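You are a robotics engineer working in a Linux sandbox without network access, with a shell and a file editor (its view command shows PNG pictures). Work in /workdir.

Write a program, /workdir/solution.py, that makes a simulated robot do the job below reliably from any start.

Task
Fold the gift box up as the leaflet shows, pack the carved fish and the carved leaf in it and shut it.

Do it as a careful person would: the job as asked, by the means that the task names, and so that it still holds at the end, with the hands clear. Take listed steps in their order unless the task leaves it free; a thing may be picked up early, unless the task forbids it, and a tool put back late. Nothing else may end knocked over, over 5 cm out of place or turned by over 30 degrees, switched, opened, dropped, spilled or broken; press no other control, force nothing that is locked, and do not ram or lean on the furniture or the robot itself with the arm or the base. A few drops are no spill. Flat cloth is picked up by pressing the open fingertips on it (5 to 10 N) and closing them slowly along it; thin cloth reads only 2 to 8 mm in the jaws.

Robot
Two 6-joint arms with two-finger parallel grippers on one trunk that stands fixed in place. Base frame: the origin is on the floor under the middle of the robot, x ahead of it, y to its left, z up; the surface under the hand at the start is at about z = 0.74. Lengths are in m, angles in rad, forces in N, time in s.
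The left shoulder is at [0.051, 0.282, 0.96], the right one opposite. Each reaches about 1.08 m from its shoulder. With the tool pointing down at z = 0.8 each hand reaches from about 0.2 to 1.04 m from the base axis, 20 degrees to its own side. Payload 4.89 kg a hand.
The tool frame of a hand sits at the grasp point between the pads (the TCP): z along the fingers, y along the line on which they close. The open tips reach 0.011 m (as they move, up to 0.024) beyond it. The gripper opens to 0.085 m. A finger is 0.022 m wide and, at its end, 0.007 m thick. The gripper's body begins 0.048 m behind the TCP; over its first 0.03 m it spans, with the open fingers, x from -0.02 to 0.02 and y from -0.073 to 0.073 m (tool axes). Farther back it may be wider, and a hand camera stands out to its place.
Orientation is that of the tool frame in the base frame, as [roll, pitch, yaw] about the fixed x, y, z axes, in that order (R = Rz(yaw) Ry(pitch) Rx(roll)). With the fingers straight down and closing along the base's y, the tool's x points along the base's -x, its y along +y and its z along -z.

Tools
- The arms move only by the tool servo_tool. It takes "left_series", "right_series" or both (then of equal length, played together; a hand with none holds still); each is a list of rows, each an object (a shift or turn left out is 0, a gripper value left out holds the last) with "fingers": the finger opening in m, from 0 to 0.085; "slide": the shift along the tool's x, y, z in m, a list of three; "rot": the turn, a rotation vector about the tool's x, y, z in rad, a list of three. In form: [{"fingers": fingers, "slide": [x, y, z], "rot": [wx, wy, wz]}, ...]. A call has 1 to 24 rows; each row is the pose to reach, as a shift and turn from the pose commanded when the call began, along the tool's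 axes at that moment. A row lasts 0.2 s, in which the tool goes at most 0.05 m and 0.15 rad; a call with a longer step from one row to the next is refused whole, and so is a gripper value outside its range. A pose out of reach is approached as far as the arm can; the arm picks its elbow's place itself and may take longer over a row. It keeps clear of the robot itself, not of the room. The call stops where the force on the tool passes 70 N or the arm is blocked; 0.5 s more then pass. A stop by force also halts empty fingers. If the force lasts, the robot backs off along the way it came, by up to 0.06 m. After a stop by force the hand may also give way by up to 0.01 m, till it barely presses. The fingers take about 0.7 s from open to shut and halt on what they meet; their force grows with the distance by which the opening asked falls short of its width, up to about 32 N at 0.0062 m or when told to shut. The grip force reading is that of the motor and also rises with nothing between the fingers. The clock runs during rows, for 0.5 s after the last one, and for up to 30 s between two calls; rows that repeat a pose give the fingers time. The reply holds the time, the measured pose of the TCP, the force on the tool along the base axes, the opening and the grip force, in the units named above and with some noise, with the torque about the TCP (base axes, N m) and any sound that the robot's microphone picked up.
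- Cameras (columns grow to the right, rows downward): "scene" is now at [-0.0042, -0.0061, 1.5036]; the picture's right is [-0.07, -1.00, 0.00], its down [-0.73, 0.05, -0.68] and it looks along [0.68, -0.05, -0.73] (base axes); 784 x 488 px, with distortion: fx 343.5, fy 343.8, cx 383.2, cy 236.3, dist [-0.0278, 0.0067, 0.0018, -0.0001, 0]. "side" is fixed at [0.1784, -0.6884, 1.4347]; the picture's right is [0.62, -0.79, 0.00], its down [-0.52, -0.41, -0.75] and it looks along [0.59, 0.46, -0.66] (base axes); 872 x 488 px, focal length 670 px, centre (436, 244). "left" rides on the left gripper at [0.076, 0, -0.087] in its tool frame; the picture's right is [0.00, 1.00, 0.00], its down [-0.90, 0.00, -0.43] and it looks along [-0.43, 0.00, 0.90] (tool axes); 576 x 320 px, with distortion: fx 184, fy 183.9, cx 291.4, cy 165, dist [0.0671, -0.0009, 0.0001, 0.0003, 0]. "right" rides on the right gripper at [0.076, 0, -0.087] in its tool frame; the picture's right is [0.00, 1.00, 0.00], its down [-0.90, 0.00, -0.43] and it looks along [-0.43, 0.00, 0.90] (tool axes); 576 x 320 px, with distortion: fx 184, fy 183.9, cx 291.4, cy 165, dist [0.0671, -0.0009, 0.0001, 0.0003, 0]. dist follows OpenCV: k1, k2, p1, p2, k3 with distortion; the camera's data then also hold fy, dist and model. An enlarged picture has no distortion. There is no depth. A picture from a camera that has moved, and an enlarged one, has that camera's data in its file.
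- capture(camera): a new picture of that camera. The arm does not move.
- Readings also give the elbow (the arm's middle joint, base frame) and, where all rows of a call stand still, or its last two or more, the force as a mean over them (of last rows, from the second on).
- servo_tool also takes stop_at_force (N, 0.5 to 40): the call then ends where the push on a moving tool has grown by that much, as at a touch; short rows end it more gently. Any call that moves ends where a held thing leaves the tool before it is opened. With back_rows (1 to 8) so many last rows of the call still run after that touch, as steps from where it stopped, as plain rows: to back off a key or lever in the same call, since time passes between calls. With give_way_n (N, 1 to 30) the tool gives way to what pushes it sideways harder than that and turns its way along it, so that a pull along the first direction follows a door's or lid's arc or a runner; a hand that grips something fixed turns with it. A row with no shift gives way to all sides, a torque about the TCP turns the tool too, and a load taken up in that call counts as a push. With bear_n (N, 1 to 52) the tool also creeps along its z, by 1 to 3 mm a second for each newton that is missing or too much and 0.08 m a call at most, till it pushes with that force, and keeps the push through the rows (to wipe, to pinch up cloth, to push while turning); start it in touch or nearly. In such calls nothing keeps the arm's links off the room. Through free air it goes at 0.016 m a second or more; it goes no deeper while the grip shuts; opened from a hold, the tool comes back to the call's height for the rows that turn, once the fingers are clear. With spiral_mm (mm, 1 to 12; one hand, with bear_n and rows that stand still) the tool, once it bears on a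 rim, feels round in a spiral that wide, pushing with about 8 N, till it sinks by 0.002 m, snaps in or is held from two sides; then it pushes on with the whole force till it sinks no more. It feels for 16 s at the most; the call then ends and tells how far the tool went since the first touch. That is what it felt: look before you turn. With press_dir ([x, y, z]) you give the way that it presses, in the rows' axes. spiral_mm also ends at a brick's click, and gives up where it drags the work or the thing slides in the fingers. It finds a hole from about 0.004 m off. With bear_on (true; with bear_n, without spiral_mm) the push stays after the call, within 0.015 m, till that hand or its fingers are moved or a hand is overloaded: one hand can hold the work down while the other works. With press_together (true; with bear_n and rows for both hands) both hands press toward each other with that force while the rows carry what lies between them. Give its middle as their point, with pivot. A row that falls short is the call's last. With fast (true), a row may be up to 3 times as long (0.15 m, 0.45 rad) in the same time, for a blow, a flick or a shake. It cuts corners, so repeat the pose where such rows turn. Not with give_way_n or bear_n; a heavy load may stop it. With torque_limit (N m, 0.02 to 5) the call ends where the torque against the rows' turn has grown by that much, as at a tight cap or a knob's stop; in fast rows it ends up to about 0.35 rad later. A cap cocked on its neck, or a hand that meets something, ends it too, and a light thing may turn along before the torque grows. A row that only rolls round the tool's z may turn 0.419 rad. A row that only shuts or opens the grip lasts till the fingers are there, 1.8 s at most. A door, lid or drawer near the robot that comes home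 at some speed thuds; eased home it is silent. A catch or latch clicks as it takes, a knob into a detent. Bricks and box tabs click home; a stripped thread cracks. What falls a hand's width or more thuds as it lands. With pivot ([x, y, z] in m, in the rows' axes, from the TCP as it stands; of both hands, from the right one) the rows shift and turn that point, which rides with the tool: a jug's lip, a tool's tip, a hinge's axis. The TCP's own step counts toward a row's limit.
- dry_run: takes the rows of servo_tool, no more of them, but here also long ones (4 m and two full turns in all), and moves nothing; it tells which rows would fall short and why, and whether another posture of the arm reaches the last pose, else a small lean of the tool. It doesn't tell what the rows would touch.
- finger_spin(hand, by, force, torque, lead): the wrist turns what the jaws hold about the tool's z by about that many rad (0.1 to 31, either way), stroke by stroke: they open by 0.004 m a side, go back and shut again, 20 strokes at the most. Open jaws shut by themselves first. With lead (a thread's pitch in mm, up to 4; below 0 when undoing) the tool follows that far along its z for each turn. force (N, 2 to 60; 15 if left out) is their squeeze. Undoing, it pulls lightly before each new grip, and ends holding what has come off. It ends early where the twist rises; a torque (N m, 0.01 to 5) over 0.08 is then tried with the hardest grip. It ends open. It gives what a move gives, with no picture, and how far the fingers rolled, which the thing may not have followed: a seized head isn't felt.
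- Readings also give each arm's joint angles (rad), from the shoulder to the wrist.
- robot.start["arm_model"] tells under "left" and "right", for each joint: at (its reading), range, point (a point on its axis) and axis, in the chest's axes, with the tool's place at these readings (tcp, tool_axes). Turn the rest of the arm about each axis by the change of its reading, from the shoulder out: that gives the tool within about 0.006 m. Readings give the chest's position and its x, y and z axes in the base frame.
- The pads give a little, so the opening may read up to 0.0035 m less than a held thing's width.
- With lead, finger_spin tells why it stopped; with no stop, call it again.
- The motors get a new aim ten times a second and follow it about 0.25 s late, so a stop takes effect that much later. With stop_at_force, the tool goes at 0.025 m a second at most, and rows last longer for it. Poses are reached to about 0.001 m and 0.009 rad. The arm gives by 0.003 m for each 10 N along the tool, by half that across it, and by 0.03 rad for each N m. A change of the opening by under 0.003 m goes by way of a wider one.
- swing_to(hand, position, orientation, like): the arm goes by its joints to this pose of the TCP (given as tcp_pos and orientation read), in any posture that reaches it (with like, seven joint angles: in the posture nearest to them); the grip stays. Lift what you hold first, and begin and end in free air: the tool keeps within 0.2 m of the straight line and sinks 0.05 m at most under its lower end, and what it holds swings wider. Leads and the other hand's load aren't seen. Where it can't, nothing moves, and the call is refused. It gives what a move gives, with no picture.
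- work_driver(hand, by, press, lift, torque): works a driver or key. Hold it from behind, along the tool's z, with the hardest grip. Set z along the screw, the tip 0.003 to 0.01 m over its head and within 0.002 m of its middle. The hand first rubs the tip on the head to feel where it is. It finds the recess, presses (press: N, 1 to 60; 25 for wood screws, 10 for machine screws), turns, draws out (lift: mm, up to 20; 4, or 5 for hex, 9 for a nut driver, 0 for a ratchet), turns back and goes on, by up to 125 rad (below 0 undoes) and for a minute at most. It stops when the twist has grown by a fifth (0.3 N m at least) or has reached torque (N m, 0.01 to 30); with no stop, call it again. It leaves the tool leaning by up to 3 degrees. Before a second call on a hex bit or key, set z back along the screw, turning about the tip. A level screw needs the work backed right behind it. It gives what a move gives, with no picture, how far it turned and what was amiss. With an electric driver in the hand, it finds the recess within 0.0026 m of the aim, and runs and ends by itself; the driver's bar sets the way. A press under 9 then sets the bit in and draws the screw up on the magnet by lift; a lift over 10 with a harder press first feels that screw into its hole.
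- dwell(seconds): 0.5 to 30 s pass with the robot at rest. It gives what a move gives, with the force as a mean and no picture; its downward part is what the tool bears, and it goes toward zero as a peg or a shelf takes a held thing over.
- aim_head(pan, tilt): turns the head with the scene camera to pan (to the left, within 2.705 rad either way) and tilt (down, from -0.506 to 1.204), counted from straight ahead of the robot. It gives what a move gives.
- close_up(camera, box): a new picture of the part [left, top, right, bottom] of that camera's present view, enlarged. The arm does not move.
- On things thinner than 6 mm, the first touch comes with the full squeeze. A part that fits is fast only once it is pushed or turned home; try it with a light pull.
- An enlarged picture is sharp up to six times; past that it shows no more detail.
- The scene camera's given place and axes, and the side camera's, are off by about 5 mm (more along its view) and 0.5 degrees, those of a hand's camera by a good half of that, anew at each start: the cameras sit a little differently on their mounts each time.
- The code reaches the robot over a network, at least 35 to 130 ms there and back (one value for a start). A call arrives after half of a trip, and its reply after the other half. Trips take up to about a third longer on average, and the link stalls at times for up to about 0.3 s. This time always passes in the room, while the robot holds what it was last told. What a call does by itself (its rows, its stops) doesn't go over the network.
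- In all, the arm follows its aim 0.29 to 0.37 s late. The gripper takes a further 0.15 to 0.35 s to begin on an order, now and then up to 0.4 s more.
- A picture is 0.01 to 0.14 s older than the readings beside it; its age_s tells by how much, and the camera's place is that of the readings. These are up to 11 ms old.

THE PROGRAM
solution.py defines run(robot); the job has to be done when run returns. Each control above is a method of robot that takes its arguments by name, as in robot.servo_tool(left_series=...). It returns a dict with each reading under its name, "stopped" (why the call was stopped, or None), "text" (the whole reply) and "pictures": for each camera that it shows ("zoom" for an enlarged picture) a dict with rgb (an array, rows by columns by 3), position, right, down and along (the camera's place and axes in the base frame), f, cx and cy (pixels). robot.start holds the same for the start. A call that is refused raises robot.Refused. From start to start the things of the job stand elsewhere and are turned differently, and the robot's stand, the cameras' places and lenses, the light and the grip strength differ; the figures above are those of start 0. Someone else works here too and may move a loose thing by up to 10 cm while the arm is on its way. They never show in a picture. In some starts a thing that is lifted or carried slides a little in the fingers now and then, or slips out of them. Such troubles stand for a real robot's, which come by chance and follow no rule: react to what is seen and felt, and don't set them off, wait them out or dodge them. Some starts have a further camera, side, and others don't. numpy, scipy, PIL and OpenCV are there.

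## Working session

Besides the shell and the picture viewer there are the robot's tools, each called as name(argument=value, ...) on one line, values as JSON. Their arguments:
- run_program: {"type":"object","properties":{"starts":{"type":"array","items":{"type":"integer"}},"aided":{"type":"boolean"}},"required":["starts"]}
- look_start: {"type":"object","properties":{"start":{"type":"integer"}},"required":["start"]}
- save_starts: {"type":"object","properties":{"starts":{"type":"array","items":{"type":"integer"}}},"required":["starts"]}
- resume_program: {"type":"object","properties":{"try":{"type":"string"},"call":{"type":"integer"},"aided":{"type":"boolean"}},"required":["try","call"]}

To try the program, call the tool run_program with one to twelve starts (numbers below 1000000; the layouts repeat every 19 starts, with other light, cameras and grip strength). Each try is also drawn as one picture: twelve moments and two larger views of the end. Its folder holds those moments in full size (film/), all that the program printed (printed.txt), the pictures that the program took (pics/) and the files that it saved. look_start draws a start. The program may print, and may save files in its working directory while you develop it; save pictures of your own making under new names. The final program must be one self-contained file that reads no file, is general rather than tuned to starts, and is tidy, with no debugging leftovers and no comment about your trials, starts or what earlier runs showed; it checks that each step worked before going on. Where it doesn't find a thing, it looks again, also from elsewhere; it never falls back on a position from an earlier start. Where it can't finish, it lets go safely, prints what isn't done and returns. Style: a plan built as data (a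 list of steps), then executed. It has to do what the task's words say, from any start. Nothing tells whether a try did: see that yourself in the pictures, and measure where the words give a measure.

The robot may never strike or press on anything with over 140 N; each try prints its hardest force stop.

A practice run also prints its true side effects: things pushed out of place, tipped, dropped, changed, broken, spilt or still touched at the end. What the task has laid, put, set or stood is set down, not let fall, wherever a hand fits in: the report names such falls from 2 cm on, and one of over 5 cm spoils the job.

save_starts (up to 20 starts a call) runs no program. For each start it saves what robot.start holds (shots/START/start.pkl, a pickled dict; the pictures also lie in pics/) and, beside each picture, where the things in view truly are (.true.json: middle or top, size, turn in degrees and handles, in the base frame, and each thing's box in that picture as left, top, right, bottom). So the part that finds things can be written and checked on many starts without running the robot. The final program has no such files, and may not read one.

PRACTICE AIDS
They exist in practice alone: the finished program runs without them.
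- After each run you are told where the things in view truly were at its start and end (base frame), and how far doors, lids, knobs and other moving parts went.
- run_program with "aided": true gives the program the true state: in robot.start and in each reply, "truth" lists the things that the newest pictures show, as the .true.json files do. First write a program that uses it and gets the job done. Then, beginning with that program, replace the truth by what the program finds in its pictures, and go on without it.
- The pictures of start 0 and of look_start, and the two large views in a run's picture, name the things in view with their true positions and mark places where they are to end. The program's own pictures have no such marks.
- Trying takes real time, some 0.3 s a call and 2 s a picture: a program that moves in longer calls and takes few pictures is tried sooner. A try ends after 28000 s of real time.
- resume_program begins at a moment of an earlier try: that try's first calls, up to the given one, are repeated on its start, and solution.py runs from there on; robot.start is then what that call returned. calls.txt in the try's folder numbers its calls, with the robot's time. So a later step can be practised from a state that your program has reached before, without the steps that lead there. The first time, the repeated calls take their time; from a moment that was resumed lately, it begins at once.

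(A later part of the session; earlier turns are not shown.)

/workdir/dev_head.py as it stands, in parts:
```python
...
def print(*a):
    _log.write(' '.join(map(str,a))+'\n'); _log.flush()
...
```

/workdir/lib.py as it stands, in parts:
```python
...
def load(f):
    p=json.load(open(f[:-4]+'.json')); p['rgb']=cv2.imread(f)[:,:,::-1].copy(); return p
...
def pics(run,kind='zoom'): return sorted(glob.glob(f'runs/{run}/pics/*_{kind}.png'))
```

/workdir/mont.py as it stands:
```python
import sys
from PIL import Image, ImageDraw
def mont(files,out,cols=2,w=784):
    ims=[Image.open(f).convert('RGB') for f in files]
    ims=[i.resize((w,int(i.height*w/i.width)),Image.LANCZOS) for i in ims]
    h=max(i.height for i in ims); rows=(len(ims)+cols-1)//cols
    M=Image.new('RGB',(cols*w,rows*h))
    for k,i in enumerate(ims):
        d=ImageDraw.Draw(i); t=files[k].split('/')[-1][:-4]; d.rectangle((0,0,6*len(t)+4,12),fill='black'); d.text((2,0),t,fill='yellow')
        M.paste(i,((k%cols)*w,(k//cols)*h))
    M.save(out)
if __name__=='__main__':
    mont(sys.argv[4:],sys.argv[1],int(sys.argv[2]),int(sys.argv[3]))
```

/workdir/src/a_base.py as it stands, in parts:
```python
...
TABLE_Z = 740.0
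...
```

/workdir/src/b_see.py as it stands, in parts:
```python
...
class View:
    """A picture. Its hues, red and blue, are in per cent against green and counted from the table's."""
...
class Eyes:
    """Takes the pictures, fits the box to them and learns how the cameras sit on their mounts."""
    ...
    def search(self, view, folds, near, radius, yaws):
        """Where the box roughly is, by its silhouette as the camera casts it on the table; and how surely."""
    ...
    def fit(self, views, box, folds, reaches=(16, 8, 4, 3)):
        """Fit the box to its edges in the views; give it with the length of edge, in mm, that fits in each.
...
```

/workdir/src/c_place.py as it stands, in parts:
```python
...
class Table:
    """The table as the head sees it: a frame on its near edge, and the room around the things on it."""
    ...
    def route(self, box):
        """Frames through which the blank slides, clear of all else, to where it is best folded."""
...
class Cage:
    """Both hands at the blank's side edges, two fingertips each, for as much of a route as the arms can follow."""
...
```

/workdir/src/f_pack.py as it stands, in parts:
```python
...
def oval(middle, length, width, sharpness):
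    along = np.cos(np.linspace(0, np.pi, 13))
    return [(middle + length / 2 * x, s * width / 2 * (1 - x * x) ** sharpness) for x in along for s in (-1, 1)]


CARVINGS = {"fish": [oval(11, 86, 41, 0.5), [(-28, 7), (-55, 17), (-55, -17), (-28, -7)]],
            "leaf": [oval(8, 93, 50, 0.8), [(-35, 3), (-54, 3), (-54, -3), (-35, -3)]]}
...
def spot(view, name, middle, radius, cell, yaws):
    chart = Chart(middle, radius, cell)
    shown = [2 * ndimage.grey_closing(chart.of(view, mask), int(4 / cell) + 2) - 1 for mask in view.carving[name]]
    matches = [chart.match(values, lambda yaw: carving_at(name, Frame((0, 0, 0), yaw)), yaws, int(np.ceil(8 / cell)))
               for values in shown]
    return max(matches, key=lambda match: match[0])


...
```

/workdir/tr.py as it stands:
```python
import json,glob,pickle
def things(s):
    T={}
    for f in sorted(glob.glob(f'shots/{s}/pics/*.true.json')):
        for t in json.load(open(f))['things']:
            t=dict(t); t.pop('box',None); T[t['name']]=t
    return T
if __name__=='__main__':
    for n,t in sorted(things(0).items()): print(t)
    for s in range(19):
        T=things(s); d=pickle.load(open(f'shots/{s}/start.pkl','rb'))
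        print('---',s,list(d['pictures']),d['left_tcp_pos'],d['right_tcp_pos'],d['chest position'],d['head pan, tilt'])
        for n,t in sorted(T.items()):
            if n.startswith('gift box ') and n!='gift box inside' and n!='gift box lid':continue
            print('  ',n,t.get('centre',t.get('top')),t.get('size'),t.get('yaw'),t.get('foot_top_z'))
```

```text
truly, parts that move: gift box wall top turns from 90 (shut) to 0 (open) degrees: -0 at the start, -0 to 119.2 on the way, 89.8 at the end; gift box right front ear turns from 90 (shut) to 0 (open) degrees: -0 at the start, -78.8 to 159 on the way, 89.6 at the end; gift box inner wall turns from 90 (shut) to 0 (open) degrees: 0 at the start, 0 to 105.2 on the way, 89.3 at the end; gift box front wall turns from 90 (shut) to 0 (open) degrees: -0 at the start, -0 to 90.6 on the way, 89.3 at the end; gift box right side turns from 90 (shut) to 0 (open) degrees: 0 at the start, 0 to 161.2 on the way, 89.2 at the end; gift box left front ear turns from 90 (shut) to 0 (open) degrees: -0 at the start, -78.8 to 157.2 on the way, 89.6 at the end; gift box left side turns from 90 (shut) to 0 (open) degrees: 0 at the start, -0.1 to 161.3 on the way, 89.2 at the end; gift box right back ear turns from 90 (shut) to 0 (open) degrees: 0 at the start, -78.9 to 172 on the way, 91.3 at the end
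Could not pack the fish: a move ended early: stopped in row 17 (left hand): the held thing left the tool; the commanded pose is now the measured one.
Could not pack the fish: the fish is not seen.
Could not pack the fish: the fish is not seen.
Could not pack the fish: the fish is not seen.
Could not pack the fish: the fish is not seen.
Could not pack the fish: the fish is not seen.
Could not pack the fish: the fish is not seen.
Could not pack the fish: the fish is not seen.
Not done: pack the fish; pack the leaf; bring the tray to its place; hold the tray; lower the lid; tuck the wings in; tuck the flap in and shut the lid.

start 2030: the program ran to its end; ended at 410 s after 206 calls; force stops 0; side effects: none; picture: runs/051_start2030/film.png
truly, at the start (base frame, m): gift box middle [0.695, -0.155, 0.741], turned -72.0 degrees; carved fish middle [0.701, 0.079, 0.758], turned -4.0 degrees; gift box inside top [0.697, -0.154, 0.743], turned -72.0 degrees; carved leaf middle [0.705, 0.163, 0.758], turned -4.0 degrees; gift box right side middle [0.728, -0.259, 0.741], turned to 0.0 degrees (shut 90.0, open 0.0); gift box right front ear middle [0.641, -0.286, 0.741], turned to -0.0 degrees (shut 90.0, open 0.0); gift box right back ear middle [0.813, -0.232, 0.741], turned to 0.0 degrees (shut 90.0, open 0.0); gift box front wall middle [0.61, -0.181, 0.741], turned to -0.0 degrees (shut 90.0, open 0.0); gift box wall top middle [0.586, -0.189, 0.741], turned to -0.0 degrees (shut 90.0, open 0.0); gift box inner wall middle [0.561, -0.197, 0.741], turned to -0.0 degrees (shut 90.0, open 0.0); gift box back wall middle [0.781, -0.128, 0.741], turned to -0.0 degrees (shut 90.0, open 0.0); gift box right lid wing middle [0.893, -0.196, 0.741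], turned to 0.0 degrees (shut 90.0, open 0.0); order board middle [0.704, 0.121, 0.744], turned -4.0 degrees; gift box lid middle [0.861, -0.102, 0.741], turned to -0.0 degrees (shut 90.0, open 0.0); gift box left side middle [0.662, -0.05, 0.741], turned to 0.0 degrees (shut 90.0, open 0.0); gift box left front ear middle [0.575, -0.078, 0.741], turned to -0.0 degrees (shut 90.0, open 0.0)
truly, at the end (base frame, m): gift box middle [0.632, -0.156, 0.741], turned -91.0 degrees; carved fish middle [0.637, -0.192, 0.752], turned -31.0 degrees; gift box inside top [0.634, -0.156, 0.743], turned -91.0 degrees; carved leaf middle [0.635, -0.118, 0.752], turned -32.0 degrees; duster middle [0.686, 0.399, 0.758], its own corners [[0.747, 0.462, 0.741], [0.788, 0.343, 0.753], [0.56, 0.338, 0.741], [0.644, 0.506, 0.741]], 34% lying open; gift box right front ear middle [0.567, -0.213, 0.764], turned to 89.6 degrees (shut 90.0, open 0.0); gift box right lid wing middle [0.632, -0.239, 0.77], turned to 87.5 degrees (shut 90.0, open 0.0); gift box right side middle [0.63, -0.243, 0.764], turned to 89.2 degrees (shut 90.0, open 0.0); gift box wall top middle [0.568, -0.155, 0.787], turned to 90.0 degrees (shut 90.0, open 0.0); gift box front wall middle [0.565, -0.155, 0.764], turned to 89.3 degrees (shut 90.0, open 0.0); gift box lid flap middle [0.575, -0.155, 0.768], turned to 90.7 degrees (shut 90.0, open 0.0); gift box inner wall middle [0.572, -0.155, 0.764], turned to 89.1 degrees (shut 90.0, open 0.0); gift box lid middle [0.636, -0.156, 0.786], turned to 89.5 degrees (shut 90.0, open 0.0); gift box right back ear middle [0.693, -0.219, 0.764], turned to 90.4 degrees (shut 90.0, open 0.0); gift box left front ear middle [0.57, -0.097, 0.764], turned to 89.6 degrees (shut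 90.0, open 0.0); gift box back wall middle [0.698, -0.158, 0.764], turned to 90.5 degrees (shut 90.0, open 0.0)
truly, parts that move: gift box right side turns from 90 (shut) to 0 (open) degrees: 0 at the start, 0 to 161.4 on the way, 89.2 at the end; gift box right front ear turns from 90 (shut) to 0 (open) degrees: -0 at the start, -78.8 to 158.2 on the way, 89.6 at the end; gift box right back ear turns from 90 (shut) to 0 (open) degrees: 0 at the start, -78.9 to 172 on the way, 90.4 at the end; gift box front wall turns from 90 (shut) to 0 (open) degrees: -0 at the start, -0 to 90.6 on the way, 89.3 at the end; gift box wall top turns from 90 (shut) to 0 (open) degrees: -0 at the start, -0 to 117.6 on the way, 90 at the end; gift box inner wall turns from 90 (shut) to 0 (open) degrees: -0 at the start, -0 to 106.2 on the way, 89.1 at the end; gift box back wall turns from 90 (shut) to 0 (open) degrees: -0 at the start, -1.1 to 90.6 on the way, 90.5 at the end; gift box right lid wing turns from 90 (shut) to 0 (open) degrees: 0 at the start, -0.4 to 96.9 on the way, 87.5 at the end
The box is folded, packed and shut.

start 2031: the program ran to its end; ended at 447 s after 221 calls; force stops 0; side effects: none; picture: runs/051_start2031/film.png
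truly, at the start (base frame, m): gift box middle [0.577, -0.076, 0.741], turned 158.0 degrees; carved fish middle [0.748, 0.296, 0.758], turned -149.0 degrees; gift box inside top [0.577, -0.078, 0.743], turned 158.0 degrees; carved leaf middle [0.793, 0.225, 0.758], turned -149.0 degrees; gift box left back ear middle [0.646, -0.199, 0.741], turned to 0.0 degrees (shut 90.0, open 0.0); gift box left lid wing middle [0.604, -0.276, 0.741], turned to 0.0 degrees (shut 90.0, open 0.0); gift box left side middle [0.679, -0.117, 0.741], turned to 0.0 degrees (shut 90.0, open 0.0); gift box back wall middle [0.545, -0.159, 0.741], turned to -0.0 degrees (shut 90.0, open 0.0); gift box lid middle [0.514, -0.238, 0.741], turned to -0.0 degrees (shut 90.0, open 0.0); gift box right front ear middle [0.51, 0.049, 0.741], turned to -0.0 degrees (shut 90.0, open 0.0); gift box inner wall middle [0.629, 0.054, 0.741], turned to -0.0 degrees (shut 90.0, open 0.0); gift box left front ear middle [0.713, -0.031, 0.741], turned to -0.0 degrees (shut 90.0, open 0.0); order board middle [0.77, 0.26, 0.744], turned -149.0 degrees; gift box wall top middle [0.62, 0.031, 0.741], turned to -0.0 degrees (shut 90.0, open 0.0); gift box lid flap middle [0.484, -0.311, 0.741], turned to 0.0 degrees (shut 90.0, open 0.0); box leaflet middle [0.924, -0.356, 0.873], turned -104.0 degrees
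truly, at the end (base frame, m): gift box middle [0.527, -0.026, 0.741], turned -91.0 degrees; carved fish middle [0.521, -0.06, 0.752], turned 150.0 degrees; gift box inside top [0.528, -0.027, 0.743], turned -91.0 degrees; carved leaf middle [0.527, 0.011, 0.752], turned 149.0 degrees; duster middle [0.586, 0.499, 0.758], its own corners [[0.647, 0.561, 0.741], [0.688, 0.443, 0.753], [0.46, 0.438, 0.741], [0.544, 0.606, 0.741]], 34% lying open; gift box right side middle [0.524, -0.113, 0.764], turned to 89.1 degrees (shut 90.0, open 0.0); gift box right lid wing middle [0.526, -0.109, 0.77], turned to 87.4 degrees (shut 90.0, open 0.0); orange t-shirt middle [0.791, 0.477, 0.783], its own corners (two of the hem, then the upper outer ends) [[0.8, 0.383, 0.744], [0.774, 0.487, 0.742], [0.919, 0.397, 0.752], [0.725, 0.412, 0.741]], the middle of its top edge [0.824, 0.587, 0.744], 12% lying open; gift box right front ear middle [0.462, -0.083, 0.764], turned to 89.6 degrees (shut 90.0, open 0.0); gift box right back ear middle [0.588, -0.089, 0.764], turned to 91.4 degrees (shut 90.0, open 0.0); order board middle [0.77, 0.26, 0.744], turned -149.0 degrees; gift box left side middle [0.529, 0.06, 0.764], turned to 89.1 degrees (shut 90.0, open 0.0); gift box left lid wing middle [0.531, 0.056, 0.77], turned to 87.4 degrees (shut 90.0, open 0.0); gift box wall top middle [0.463, -0.025, 0.787], turned to 87.7 degrees (shut 90.0, open 0.0)
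truly, parts that move: gift box left back ear turns from 90 (shut) to 0 (open) degrees: 0 at the start, -78.9 to 172 on the way, 90.3 at the end; gift box left lid wing turns from 90 (shut) to 0 (open) degrees: 0 at the start, 0 to 101 on the way, 87.4 at the end; gift box left side turns from 90 (shut) to 0 (open) degrees: 0 at the start, -0.1 to 161.6 on the way, 89.1 at the end; gift box back wall turns from 90 (shut) to 0 (open) degrees: -0 at the start, -1.1 to 90.6 on the way, 90.5 at the end; gift box lid turns from 90 (shut) to 0 (open) degrees: -0 at the start, -0.3 to 89.6 on the way, 89.6 at the end; gift box right front ear turns from 90 (shut) to 0 (open) degrees: -0 at the start, -78.9 to 157.1 on the way, 89.6 at the end; gift box inner wall turns from 90 (shut) to 0 (open) degrees: -0 at the start, -0 to 109.3 on the way, 91.4 at the end; gift box left front ear turns from 90 (shut) to 0 (open) degrees: -0 at the start, -78.9 to 157.3 on the way, 89.6 at the end
The box is folded, packed and shut.

start 2032: the program ran to its end; ended at 416 s after 206 calls; force stops 0; side effects: none; picture: runs/051_start2032/film.png
truly, at the start (base frame, m): gift box middle [0.725, 0.017, 0.741], turned -83.0 degrees; carved fish middle [0.627, 0.278, 0.758], turned -104.0 degrees; gift box inside top [0.726, 0.018, 0.743], turned -83.0 degrees; carved leaf middle [0.709, 0.258, 0.758], turned -104.0 degrees; order board middle [0.668, 0.267, 0.744], turned -104.0 degrees; gift box right front ear middle [0.647, -0.102, 0.741], turned to -0.0 degrees (shut 90.0, open 0.0); gift box left front ear middle [0.62, 0.114, 0.741], turned to -0.0 degrees (shut 90.0, open 0.0); duster middle [0.686, 0.499, 0.758], its own corners [[0.747, 0.561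, 0.741], [0.788, 0.443, 0.753], [0.56, 0.438, 0.741], [0.644, 0.606, 0.741]], 34% lying open; gift box right side middle [0.738, -0.091, 0.741], turned to 0.0 degrees (shut 90.0, open 0.0); gift box left side middle [0.711, 0.126, 0.741], turned to 0.0 degrees (shut 90.0, open 0.0); gift box wall top middle [0.61, 0.003, 0.741], turned to -0.0 degrees (shut 90.0, open 0.0); gift box inner wall middle [0.585, 0.0, 0.741], turned to 0.0 degrees (shut 90.0, open 0.0); gift box front wall middle [0.636, 0.006, 0.741], turned to -0.0 degrees (shut 90.0, open 0.0); gift box right back ear middle [0.826, -0.08, 0.741], turned to 0.0 degrees (shut 90.0, open 0.0); gift box left back ear middle [0.799, 0.136, 0.741], turned to 0.0 degrees (shut 90.0, open 0.0); gift box back wall middle [0.813, 0.029, 0.741], turned to -0.0 degrees (shut 90.0, open 0.0)
truly, at the end (base frame, m): gift box middle [0.633, -0.033, 0.741], turned -89.0 degrees; carved fish middle [0.64, -0.068, 0.752], turned -28.0 degrees; gift box inside top [0.634, -0.033, 0.743], turned -89.0 degrees; carved leaf middle [0.634, 0.004, 0.752], turned -30.0 degrees; duster middle [0.686, 0.499, 0.758], its own corners [[0.747, 0.561, 0.741], [0.788, 0.443, 0.753], [0.56, 0.438, 0.741], [0.644, 0.606, 0.741]], 34% lying open; order board middle [0.668, 0.267, 0.744], turned -104.0 degrees; gift box right side middle [0.634, -0.12, 0.764], turned to 89.1 degrees (shut 90.0, open 0.0); gift box right lid wing middle [0.635, -0.115, 0.77], turned to 87.4 degrees (shut 90.0, open 0.0); gift box right front ear middle [0.57, -0.092, 0.764], turned to 89.6 degrees (shut 90.0, open 0.0)
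truly, parts that move: gift box right front ear turns from 90 (shut) to 0 (open) degrees: -0 at the start, -78.9 to 159.5 on the way, 89.6 at the end; gift box left front ear turns from 90 (shut) to 0 (open) degrees: -0 at the start, -78.8 to 157 on the way, 89.6 at the end; gift box right side turns from 90 (shut) to 0 (open) degrees: 0 at the start, -0.1 to 161.3 on the way, 89.1 at the end; gift box left side turns from 90 (shut) to 0 (open) degrees: 0 at the start, -0.1 to 161.4 on the way, 89.1 at the end; gift box wall top turns from 90 (shut) to 0 (open) degrees: -0 at the start, -0 to 118.8 on the way, 88 at the end; gift box inner wall turns from 90 (shut) to 0 (open) degrees: 0 at the start, 0 to 105.4 on the way, 91.1 at the end; gift box front wall turns from 90 (shut) to 0 (open) degrees: -0 at the start, -0 to 90.6 on the way, 89.3 at the end; gift box right back ear turns from 90 (shut) to 0 (open) degrees: 0 at the start, -78.9 to 172 on the way, 92.3 at the end
The box is folded, packed and shut.
```

```bash
cd /workdir && ./S 051
```

```text
21:11:24
## runs/051_start2014
      3 Could not fold the right front ear in: the right front ear is not folded.
      1 Not done: fold the right front ear in; raise the front wall; roll the front wall over the ears; lock its tabs in the slots; raise the back wall; fold the lid's flap in; f
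## runs/051_start2019
      1 The box is folded, packed and shut.
## runs/051_start2021
      1 The box is folded, packed and shut.
## runs/051_start2022
      1 The box is folded, packed and shut.
## runs/051_start2023
      1 The box is folded, packed and shut.
## runs/051_start2024
      1 The box is folded, packed and shut.
## runs/051_start2028
      1 The box is folded, packed and shut.
## runs/051_start2029
      1 Could not pack the fish: a move ended early: stopped in row 17 (left hand): the held thing left the tool; the commanded pose is now the measured one.
      7 Could not pack the fish: the fish is not seen.
      1 Not done: pack the fish; pack the leaf; bring the tray to its place; hold the tray; lower the lid; tuck the wings in; tuck the flap in and shut the lid.
## runs/051_start2030
      1 The box is folded, packed and shut.
## runs/051_start2031
      1 The box is folded, packed and shut.
## runs/051_start2032
      1 The box is folded, packed and shut.
```

```bash
cd /workdir; ls runs/051_start2029/pics | grep png | tr '\n' ' ' | cut -c1-900; echo; ls runs/051_start2014/pics | grep png | tr '\n' ' '; echo; sed -n 148,160p runs/051_start2029/calls.txt | cut -c1-150; python3 mont.py /tmp/a.png 4 400 $(ls runs/051_start2014/pics/*zoom.png | tail -n +3 | head -12)
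```

```text
000_left.png 000_right.png 000_scene.png 000_side.png 002_scene.png 005_left.png 006_right.png 007_zoom.png 015_left.png 016_right.png 019_left.png 020_right.png 022_left.png 023_right.png 024_zoom.png 025_zoom.png 039_zoom.png 054_zoom.png 062_zoom.png 072_zoom.png 085_zoom.png 093_zoom.png 095_zoom.png 101_zoom.png 127_zoom.png 173_zoom.png 175_zoom.png 176_zoom.png 179_left.png 192_zoom.png 193_zoom.png 195_left.png 198_left.png 200_left.png 202_left.png 204_left.png 206_left.png 208_left.png 211_left.png 213_left.png 219_zoom.png 220_zoom.png 223_left.png 225_left.png 227_left.png 229_left.png 231_left.png 233_left.png 236_left.png 238_left.png 240_left.png 246_zoom.png 247_zoom.png 250_left.png 252_left.png 254_left.png 256_left.png 258_left.png 260_left.png 263_left.png 265_left.png 267_left.png 273_zoom.png 274_zoom.png 277_left.png 279_left.png 281_left.png 283_left.png 285_left.

000_left.png 000_right.png 000_scene.png 000_side.png 002_scene.png 005_left.png 006_right.png 007_zoom.png 010_scene.png 013_left.png 014_right.png 015_zoom.png 017_scene.png 020_left.png 021_right.png 022_zoom.png 031_scene.png 034_left.png 035_right.png 036_zoom.png 043_left.png 044_right.png 047_left.png 048_right.png 050_left.png 051_right.png 052_zoom.png 053_zoom.png 067_zoom.png 083_zoom.png 090_zoom.png 098_zoom.png 110_zoom.png 117_zoom.png 123_zoom.png 134_zoom.png 140_zoom.png 150_zoom.png 
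148 304.5 s servo_tool
149 305.4 s servo_tool
150 307.6 s servo_tool
151 311.5 s servo_tool
152 313.3 s servo_tool
153 316.2 s servo_tool
154 318.0 s servo_tool
155 319.5 s servo_tool
156 320.9 s servo_tool
157 320.9 s close_up
158 321.5 s close_up
159 327.1 s servo_tool
160 327.2 s capture
```

View /tmp/a.png

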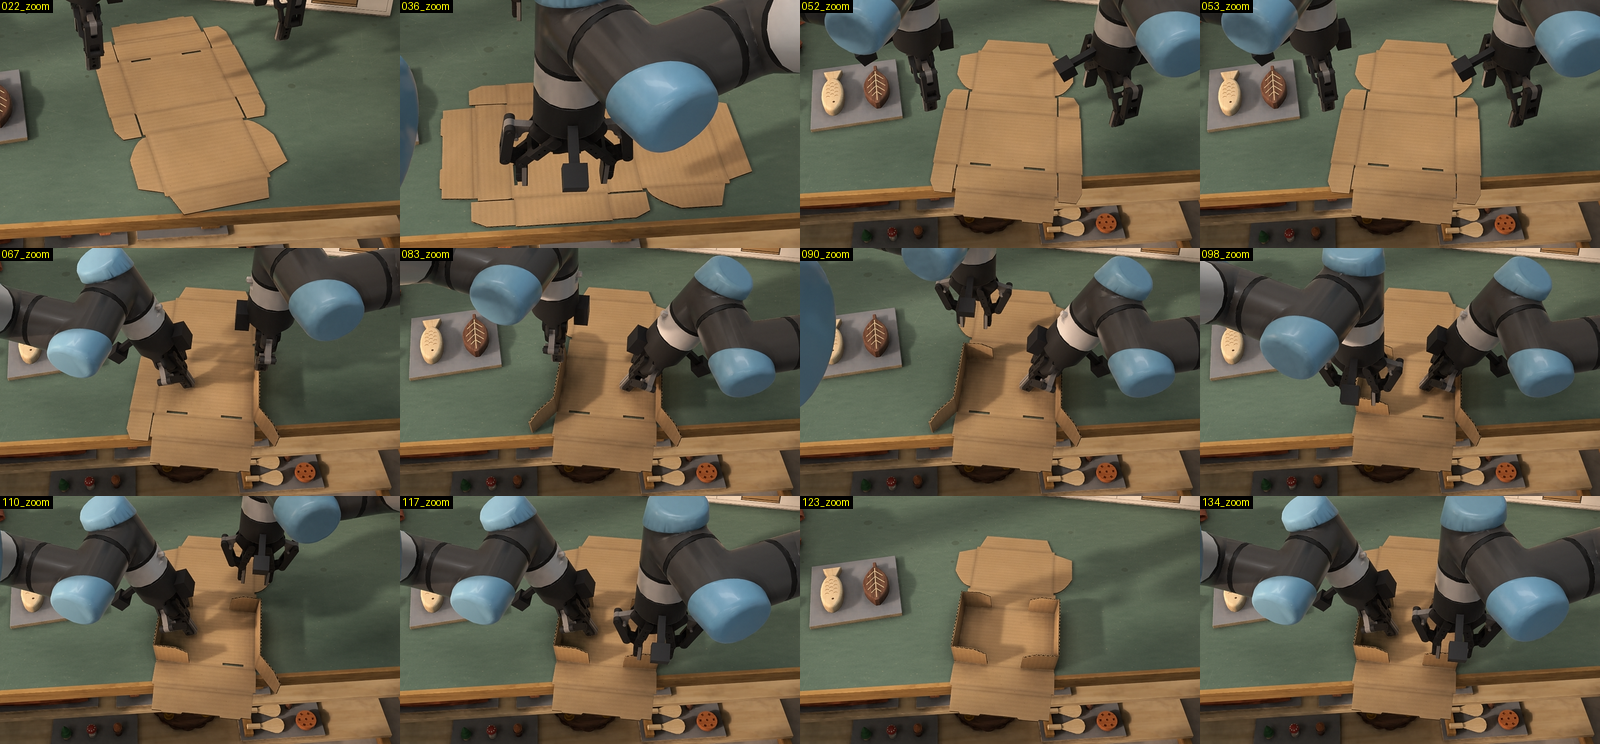

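```bash
cd /workdir && cat > t11.py <<'EOF'
from lib import *
e=Eyes(None); o=[]
for n in('110','117'):
    p=load(f'runs/051_start2014/pics/{n}_zoom.png'); v=View(e,'scene',p); im=p['rgb'][:,:,::-1].copy(); im[v.card]=im[v.card]//2+np.uint8([0,0,127]); o.append(im[200:,200:650])
cv2.imwrite('/tmp/b.png',np.hstack(o))
EOF
python3 t11.py; cd runs/051_start2029/pics; python3 /workdir/mont.py /tmp/a.png 2 700 /tmp/b.png 193_zoom.png 195_left.png 179_left.png
```

```text
(no output)
```

View /tmp/a.png

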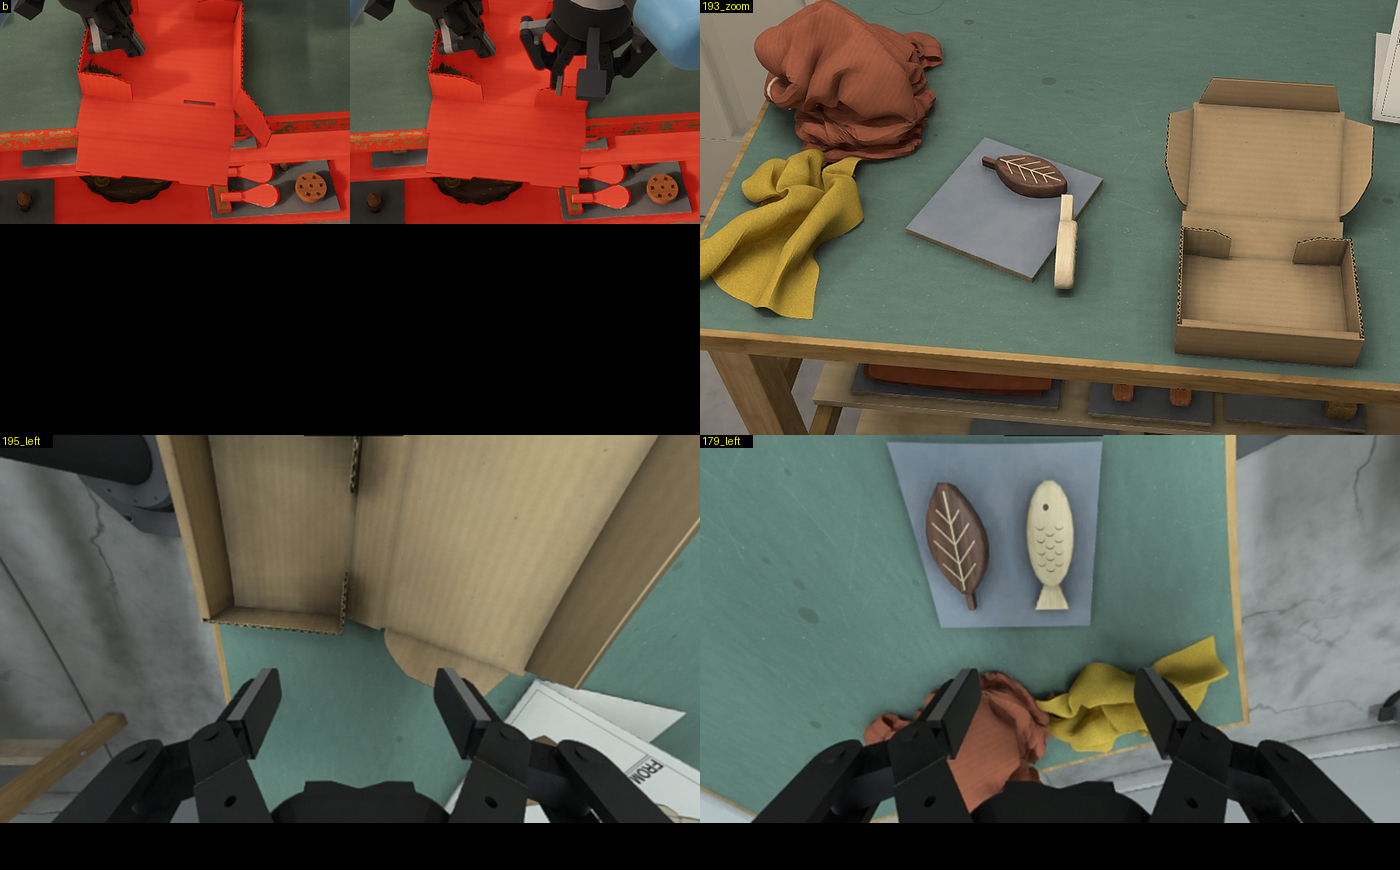

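```bash
cd /workdir && cat > t11.py <<'EOF'
from lib import *
from multiprocessing import Pool
CARVINGS['edge']=[oval(0,110,20,0.15)]
def one(f):
    e=Eyes(None); cam='scene' if 'zoom' in f else 'left'
    p=load(f); v=View(e,cam,p); P=1000*np.array(p['position']); mid=np.array([P[0],P[1],770]) if cam=='left' else np.array([700,100,765.])
    if P[2]<970: return ''
    o=f'{f[9:18]} {f[-12:-9]} {P.round()}'
    for name in('fish','leaf'):
      v.carving['edge']=v.carving[name]
      for pat in (name,'edge'):
        rough=spot(v,pat,mid,200 if cam=='left' else 300,4,range(0,360,10))[1]
        sc,fr=spot(v,pat,rough.origin,90,1.2,[rough.yaw+h+a for h in(0,180) for a in range(-10,11,2)])
        o+=f' | {pat} {sc:.2f} {fr.origin[:2].round()}'
    return o
jobs=['runs/051_start2029/pics/193_zoom.png']+pics('051_start2029','left')[5:15]+pics('051_start2030','left')[5:11]+pics('051_start2019','left')[5:11]
with Pool(4) as p: print('\n'.join(x for x in p.map(one,jobs) if x))
EOF
python3 t11.py; cd runs/051_start2029/pics; python3 /workdir/mont.py /tmp/a.png 3 500 198_left.png 200_left.png 202_left.png 208_left.png 211_left.png 213_left.png
```

```text
start2029 193 [  -5.    8. 1503.] | fish 0.67 [441. 211.] | edge 0.86 [659.  93.] | leaf 0.73 [776. 157.] | edge 0.42 [765. 158.]
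start2029 179 [684. 160. 980.] | fish 0.89 [695. 177.] | edge 0.59 [698. 179.] | leaf 0.88 [769. 152.] | edge 0.43 [760. 155.]
start2029 195 [ 688. -111.  982.] | fish 0.55 [634. -78.] | edge 0.49 [ 589. -120.] | leaf -0.01 [ 398. -401.] | edge 0.11 [ 549. -175.]
start2029 198 [ 600. -122.  983.] | fish 0.53 [ 588. -120.] | edge 0.67 [619. -75.] | leaf -0.03 [ 490. -232.] | edge 0.04 [ 490. -232.]
start2029 200 [ 634. -129.  982.] | fish 0.57 [ 591. -134.] | edge 0.57 [637. -80.] | leaf -0.02 [ 344. -419.] | edge 0.07 [ 545. -260.]
start2029 202 [ 596. -119. 1028.] | fish 0.55 [621. -72.] | edge 0.76 [547. -80.] | leaf -0.03 [ 486. -229.] | edge 0.05 [538. -92.]
start2029 204 [647.  96. 983.] | fish 0.52 [658. -34.] | edge 0.88 [669.  90.] | leaf 0.84 [768. 150.] | edge 0.45 [761. 157.]
start2029 206 [ 628.  163. 1026.] | fish 0.69 [666.  94.] | edge 0.82 [668.  94.] | leaf 0.89 [768. 152.] | edge 0.51 [758. 157.]
start2029 208 [646.  88. 982.] | fish 0.51 [652. -34.] | edge 0.88 [669.  91.] | leaf 0.83 [768. 150.] | edge 0.42 [759. 154.]
start2029 211 [ 817.  161. 1028.] | fish 0.02 [927. 271.] | edge 0.11 [1067.  354.] | leaf 0.83 [776. 150.] | edge 0.38 [777. 149.]
start2029 213 [711. -52. 982.] | fish 0.55 [639. -77.] | edge 0.63 [795. -38.] | leaf -0.03 [ 601. -162.] | edge 0.04 [ 601. -162.]
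start2030 173 [675.  80. 981.] | fish 0.92 [705.  80.] | edge 0.59 [704.  83.] | leaf 0.85 [709. 159.] | edge 0.42 [703. 149.]
start2030 190 [ 605. -172.  982.] | fish 0.82 [ 634. -193.] | edge 0.50 [ 623. -191.] | leaf -0.03 [ 495. -282.] | edge 0.04 [ 495. -282.]
start2030 195 [687. 168. 982.] | fish 0.02 [ 397. -122.] | edge 0.15 [704. 161.] | leaf 0.81 [709. 165.] | edge 0.39 [703. 173.]
start2030 212 [ 610. -108.  982.] | fish 0.85 [ 635. -189.] | edge 0.53 [ 634. -186.] | leaf 0.83 [ 630. -118.] | edge 0.39 [ 627. -128.]
start2019 177 [783. 181. 981.] | fish 0.90 [795. 193.] | edge 0.57 [802. 193.] | leaf 0.90 [838. 127.] | edge 0.42 [830. 135.]
start2019 194 [ 608. -135.  983.] | fish 0.84 [ 624. -142.] | edge 0.45 [ 554. -162.] | leaf -0.03 [ 498. -245.] | edge 0.04 [ 498. -245.]
start2019 200 [806. 107. 982.] | fish 0.02 [ 516. -183.] | edge 0.25 [833. -97.] | leaf 0.82 [841. 124.] | edge 0.38 [836. 122.]
start2019 216 [614. -60. 982.] | fish 0.85 [ 624. -135.] | edge 0.52 [ 554. -148.] | leaf 0.84 [631. -70.] | edge 0.39 [631. -64.]
```

View /tmp/a.png

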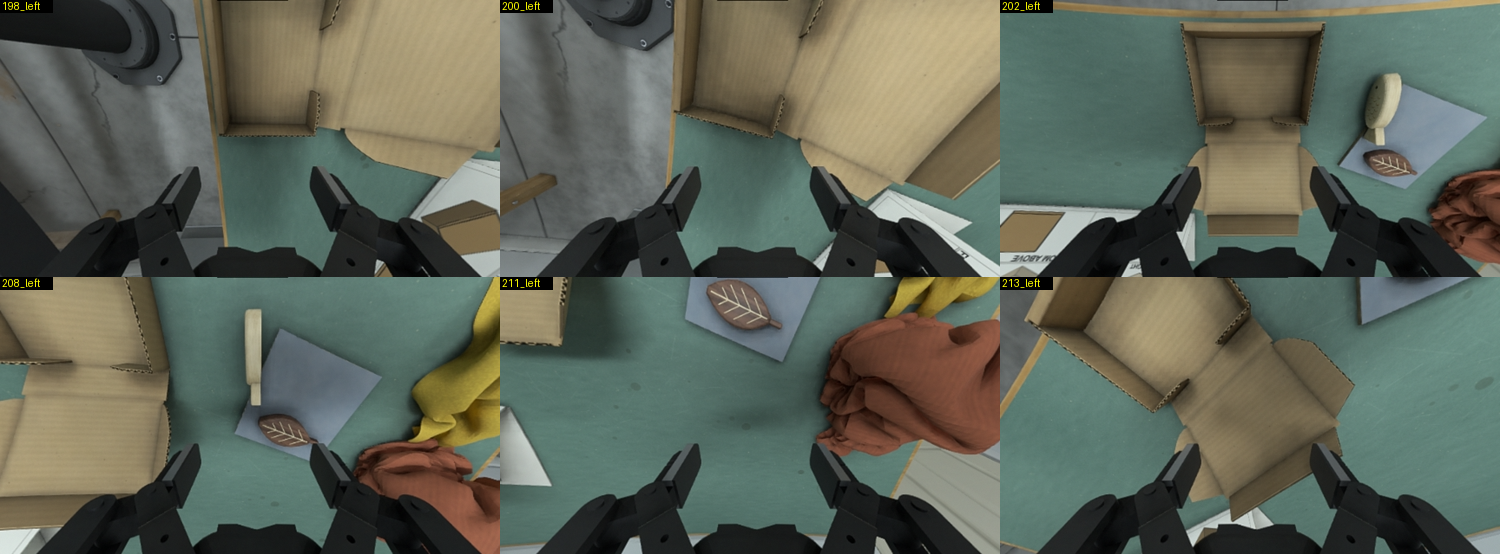

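```bash
cd /workdir && cat > t11.py <<'EOF'
from lib import *
e=Eyes(None); P='runs/051_start2014/pics/'
for a,b,c,d in (('002','005','006','007'),('010','013','014','015'),('017','020','021','022'),('031','034','035','036')):
    v=View(e,'scene',load(P+a+'_scene.png')); s,box=e.search(v,{},np.array([720,-100,TABLE_Z]),500,range(0,360,5)); box=e.fit([v],box,{},(6,3,2))[0]
    def show(box):
        t=Table(v,box); r=t.route(box); c=Cage(t,r); print('  ',box.origin,round(box.yaw,1),c.facing,c.heading,len(c.frames),len(r),[round(f.yaw) for f in c.frames[::4]],r[-1].origin,round(r[-1].yaw))
    print(round(s,2)); show(box)
    box,l=e.fit([View(e,'left',load(P+b+'_left.png')),View(e,'right',load(P+c+'_right.png')),View(e,'scene',load(P+d+'_zoom.png'))],box,{},(20,10,5,3,3)); print(l); show(box)
t=Table(v,box); cv2.imwrite('/tmp/b.png',np.hstack([np.clip(128+t.room,0,255)*(t.room>0),np.clip(128+t.headroom,0,255)*(t.headroom>0)]))
EOF
python3 t11.py; python3 mont.py /tmp/a.png 2 700 /tmp/b.png runs/051_start2014/pics/031_scene.png
```

```text
0.8
   [ 765.  -139.4  740. ] 98.3 -1 {'left': np.int64(180), 'right': np.int64(360)} 45 70 [-262, -250, -230, -225, -229, -240, -260, -280, -300, -320, -340, -360] [ 580. -110.  740.] -455
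[440, 465, 385]
   [ 763.2 -146.9  740. ] 98.8 -1 {'left': np.int64(0), 'right': np.int64(360)} 19 40 [-261, -250, -230, -210, -190] [ 580. -120.  740.] -95
0.8
   [ 762.3 -143.2  740. ] 98.8 -1 {'left': np.int64(180), 'right': np.int64(360)} 43 66 [-261, -250, -230, -223, -233, -250, -270, -290, -310, -330, -350] [ 580. -100.  740.] -460
[465, 470, 300]
   [ 763.2 -147.   740. ] 98.8 -1 {'left': np.int64(180), 'right': np.int64(360)} 45 69 [-261, -250, -230, -218, -221, -240, -260, -280, -300, -320, -340, -360] [ 580. -120.  740.] -455
0.8
   [ 762.3 -142.9  740. ] 98.6 -1 {'left': np.int64(0), 'right': np.int64(360)} 19 40 [-261, -250, -230, -210, -190] [ 580. -100.  740.] -100
[820, 485, 370]
   [ 762.4 -146.5  740. ] 98.8 -1 {'left': np.int64(0), 'right': np.int64(360)} 19 40 [-261, -250, -230, -210, -190] [ 580. -120.  740.] -95
0.8
   [625.9 -86.4 740. ] 178.1 1 {'left': np.int64(360), 'right': np.int64(0)} 22 22 [-182, -170, -150, -130, -110, -100] [ 580. -110.  740.] -100
[445, 770, 385]
   [623.3 -88.8 740. ] 180.2 1 {'left': np.int64(360), 'right': np.int64(0)} 22 22 [-180, -170, -150, -130, -110, -100] [576. -90. 740.] -100[ WARN:0@22.735] global loadsave.cpp:1063 imwrite_ Unsupported depth image for selected encoder is fallbacked to CV_8U.
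```

View /tmp/a.png

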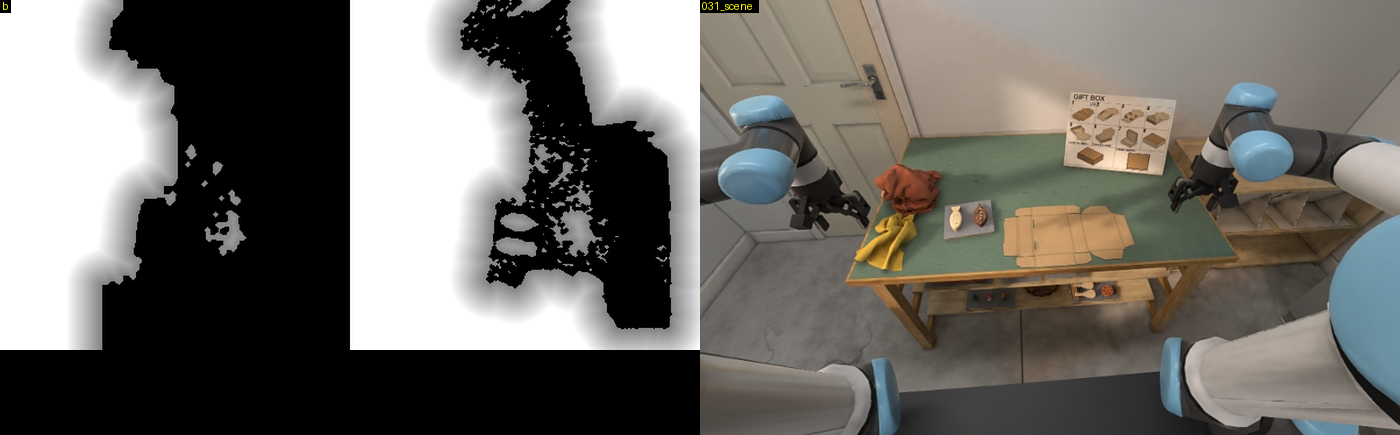

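save_starts(starts=[3000,3001,3002,3003,3004,3005,3006,3007,3008,3009,3010,3011,3012,3013,3014,3015,3016,3017,2014,2029])

```text
shots/3000: start.pkl, pics/000_scene.true.json, pics/000_right.true.json, pics/000_left.true.json, pics/000_side.true.json
shots/3001: start.pkl, pics/000_scene.true.json, pics/000_right.true.json, pics/000_left.true.json, pics/000_side.true.json
shots/3002: start.pkl, pics/000_scene.true.json, pics/000_right.true.json, pics/000_left.true.json, pics/000_side.true.json
shots/3003: start.pkl, pics/000_scene.true.json, pics/000_right.true.json, pics/000_left.true.json, pics/000_side.true.json
shots/3004: start.pkl, pics/000_scene.true.json, pics/000_right.true.json, pics/000_left.true.json, pics/000_side.true.json
shots/3005: start.pkl, pics/000_scene.true.json, pics/000_right.true.json, pics/000_left.true.json, pics/000_side.true.json
shots/3006: start.pkl, pics/000_scene.true.json, pics/000_right.true.json, pics/000_left.true.json, pics/000_side.true.json
shots/3007: start.pkl, pics/000_scene.true.json, pics/000_right.true.json, pics/000_left.true.json, pics/000_side.true.json
shots/3008: start.pkl, pics/000_scene.true.json, pics/000_right.true.json, pics/000_left.true.json, pics/000_side.true.json
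shots/3009: start.pkl, pics/000_scene.true.json, pics/000_right.true.json, pics/000_left.true.json, pics/000_side.true.json
shots/3010: start.pkl, pics/000_scene.true.json, pics/000_right.true.json, pics/000_left.true.json, pics/000_side.true.json
shots/3011: start.pkl, pics/000_scene.true.json, pics/000_right.true.json, pics/000_left.true.json, pics/000_side.true.json
shots/3012: start.pkl, pics/000_scene.true.json, pics/000_right.true.json, pics/000_left.true.json, pics/000_side.true.json
shots/3013: start.pkl, pics/000_scene.true.json, pics/000_right.true.json, pics/000_left.true.json, pics/000_side.true.json
shots/3014: start.pkl, pics/000_scene.true.json, pics/000_right.true.json, pics/000_left.true.json, pics/000_side.true.json
shots/3015: start.pkl, pics/000_scene.true.json, pics/000_right.true.json, pics/000_left.true.json, pics/000_side.true.json
shots/3016: start.pkl, pics/000_scene.true.json, pics/000_right.true.json, pics/000_left.true.json, pics/000_side.true.json
shots/3017: start.pkl, pics/000_scene.true.json, pics/000_right.true.json, pics/000_left.true.json, pics/000_side.true.json
shots/2014: start.pkl, pics/000_scene.true.json, pics/000_right.true.json, pics/000_left.true.json, pics/000_side.true.json
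shots/2029: start.pkl, pics/000_scene.true.json, pics/000_right.true.json, pics/000_left.true.json, pics/000_side.true.json
```

```bash
cd /workdir; cat > t11.py <<'EOF'
from lib import *
e=Eyes(None); p=load('runs/051_start2014/pics/031_scene.png'); v=View(e,'scene',p); print(e.table_hues)
logs = 100 * np.log(cv2.GaussianBlur(p["rgb"].astype(np.float32), (0, 0), 0.8) + 4)
h = np.dstack([logs[..., 0] - logs[..., 1], logs[..., 2] - logs[..., 1], logs[..., 1]])-e.table_hues['scene']
for r in range(160,300,14): print(r,' '.join(f'{h[r,c,0]:3.0f},{h[r,c,1]:3.0f},{h[r,c,2]:3.0f}|' for c in range(270,600,40)))
EOF
python3 t11.py; cat tr.py | head -20
```

```text
{'scene': array([-22., -11., 490.]), 'left': array([-22., -11., 490.]), 'right': array([-22., -11., 490.])}
160  12, -9,-42|  11,-11,-20|  11,-10,-15|  13,-11, -8|  37, -6,-10|  36, -5, 21|  52,-30,-39|  45,-22,-19|  33, -2,-35|
174  12,-10,-13|  11,-10,-10|  13, -9, -6|  13,-10, -8|  56,-36,-52|  35, -4, 48|  35, -4, 18|  46,-22,-22|  25,  8,-10|
188  11,-10,-10|  11,-10,-10|  11, -9, -8|  11,-10,-28|  29, -8,-14|  34, -3, 53|  36, -4, 30|  43,-15,-120|  27,  7,-88|
202  22,-11,-67|  11, -8,-43|  11, -9,-29|  11, -9,-21|  11,-10,-10|  12,-10,-11|  13,-11,-29|  30,  6,-71|  26,  8,-146|
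216  14, -9,-64|  11, -8,-31|  11, -9,-11|  11, -9, -4|  11,-10, -8|  13, -9,-15|  12, -9,-39|  21, -1,-84|  23, 11,-150|
230  13, -7,-53|  33,  5,  2|  11, -9, -1|  26,-15, -4|  12, -9,-11|  11, -9,-36|  12, -9,-27|  12, -8,-43|  28,  4,-129|
244  12, -8,-17|  58,-17,-22|  37,-19, 11|  47,-27, 12|  48,-28, -8|  48,-26,  5|  11, -8,-36|  11, -8,-40|  38, -9,-44|
258  11, -7,-18|  27,  8,  5|  47,-25, 19|  48,-26, 17|  48,-26, 10|  48,-28,  8|  12, -9,-20|  12, -8,-37|  39, -9,-17|
272  10, -8, -6|  11, -8, -3|  47,-26, 17|  48,-26, 19|  47,-26, 13|  48,-27,  4|  11, -8,-33|  10, -7,-36|  23,-12,-40|
286  10, -7, -4|   9, -7, -1|  39,-19,  5|  47,-26, 14|  46,-26,  8|  48,-24,-11|  10, -6,-35|   7, -3,-39|  13, -9,-47|
import json,glob,pickle
def things(s):
    T={}
    for f in sorted(glob.glob(f'shots/{s}/pics/*.true.json')):
        for t in json.load(open(f))['things']:
            t=dict(t); t.pop('box',None); T[t['name']]=t
    return T
if __name__=='__main__':
    for n,t in sorted(things(0).items()): print(t)
    for s in range(19):
        T=things(s); d=pickle.load(open(f'shots/{s}/start.pkl','rb'))
        print('---',s,list(d['pictures']),d['left_tcp_pos'],d['right_tcp_pos'],d['chest position'],d['head pan, tilt'])
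        for n,t in sorted(T.items()):
            if n.startswith('gift box ') and n!='gift box inside' and n!='gift box lid':continue
            print('  ',n,t.get('centre',t.get('top')),t.get('size'),t.get('yaw'),t.get('foot_top_z'))
```

```bash
cd /workdir && cat > t13.py <<'EOF'
from lib import *
import os
rows={}
for d in sorted(glob.glob('shots/*'))+sorted(glob.glob('runs/03[3-8]*')+glob.glob('runs/05*')):
    s=int(re.findall(r'\d+',d)[-1])
    for cam in('scene','left','right'):
        f=f'{d}/pics/000_{cam}.png'
        if not os.path.exists(f): continue
        logs=100*np.log(cv2.GaussianBlur(cv2.imread(f)[:,:,::-1].astype(np.float32),(0,0),0.8)+4); r,b,l=logs[...,0]-logs[...,1],logs[...,2]-logs[...,1],logs[...,1]
        g=(r+b<-21)&(r+b>-50)&(r-b<30)&(l>400)
        rows[s,cam]=(np.median(r[g]-b[g]),np.median(r[g]+b[g]),np.median(l[g]),100*g.mean(),np.median(r[g]))
for cam in('scene','left','right'):
    k=[x for x in rows if x[1]==cam]; A=np.array([rows[x] for x in k]); print(cam,len(A)); print(np.percentile(A,(0,5,50,95,100),axis=0).T,A.std(axis=0)); o=A[:,0].argsort(); print([k[i][0] for i in [*o[:3],*o[-3:]]],[k[i][0] for i in A[:,2].argsort()[[0,1,-2,-1]]])
EOF
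python3 t13.py
```

```text
scene 81
[[-47.9 -22.8 -12.3  -3.9   9. ]
 [-39.4 -36.1 -32.6 -28.6 -24. ]
 [454.6 463.3 479.2 494.4 517.5]
 [  7.1   7.6  11.4  17.5  19.6]
 [-35.  -29.2 -22.3 -18.1 -10.7]] [ 7.4  2.8 10.9  3.   3.7]
[28, 1008, 33, 1011, 2028, 2014] [2028, 3, 36, 3004]
left 81
[[-24.3 -20.6 -12.4  -2.9   5.6]
 [-39.6 -36.8 -32.2 -27.5 -24.7]
 [465.5 471.4 489.  506.8 522.4]
 [ 14.9  18.1  24.2  32.8  37.3]
 [-28.  -27.4 -22.5 -16.7 -13.2]] [ 6.1  2.8 11.6  4.7  3.2]
[3015, 7, 3006, 3001, 16, 2014] [5, 60, 36, 3009]
right 81
[[-26.6 -19.4 -11.2  -1.8   1.8]
 [-39.  -37.1 -31.8 -27.9 -25.7]
 [457.7 463.5 481.2 504.3 507.8]
 [ 22.1  26.4  37.   52.1  59.6]
 [-27.8 -26.8 -21.6 -16.7 -15.7]] [ 5.5  2.9 12.3  7.9  3. ]
[1026, 5, 2022, 13, 2014, 3001] [9, 3, 1026, 3004]
```

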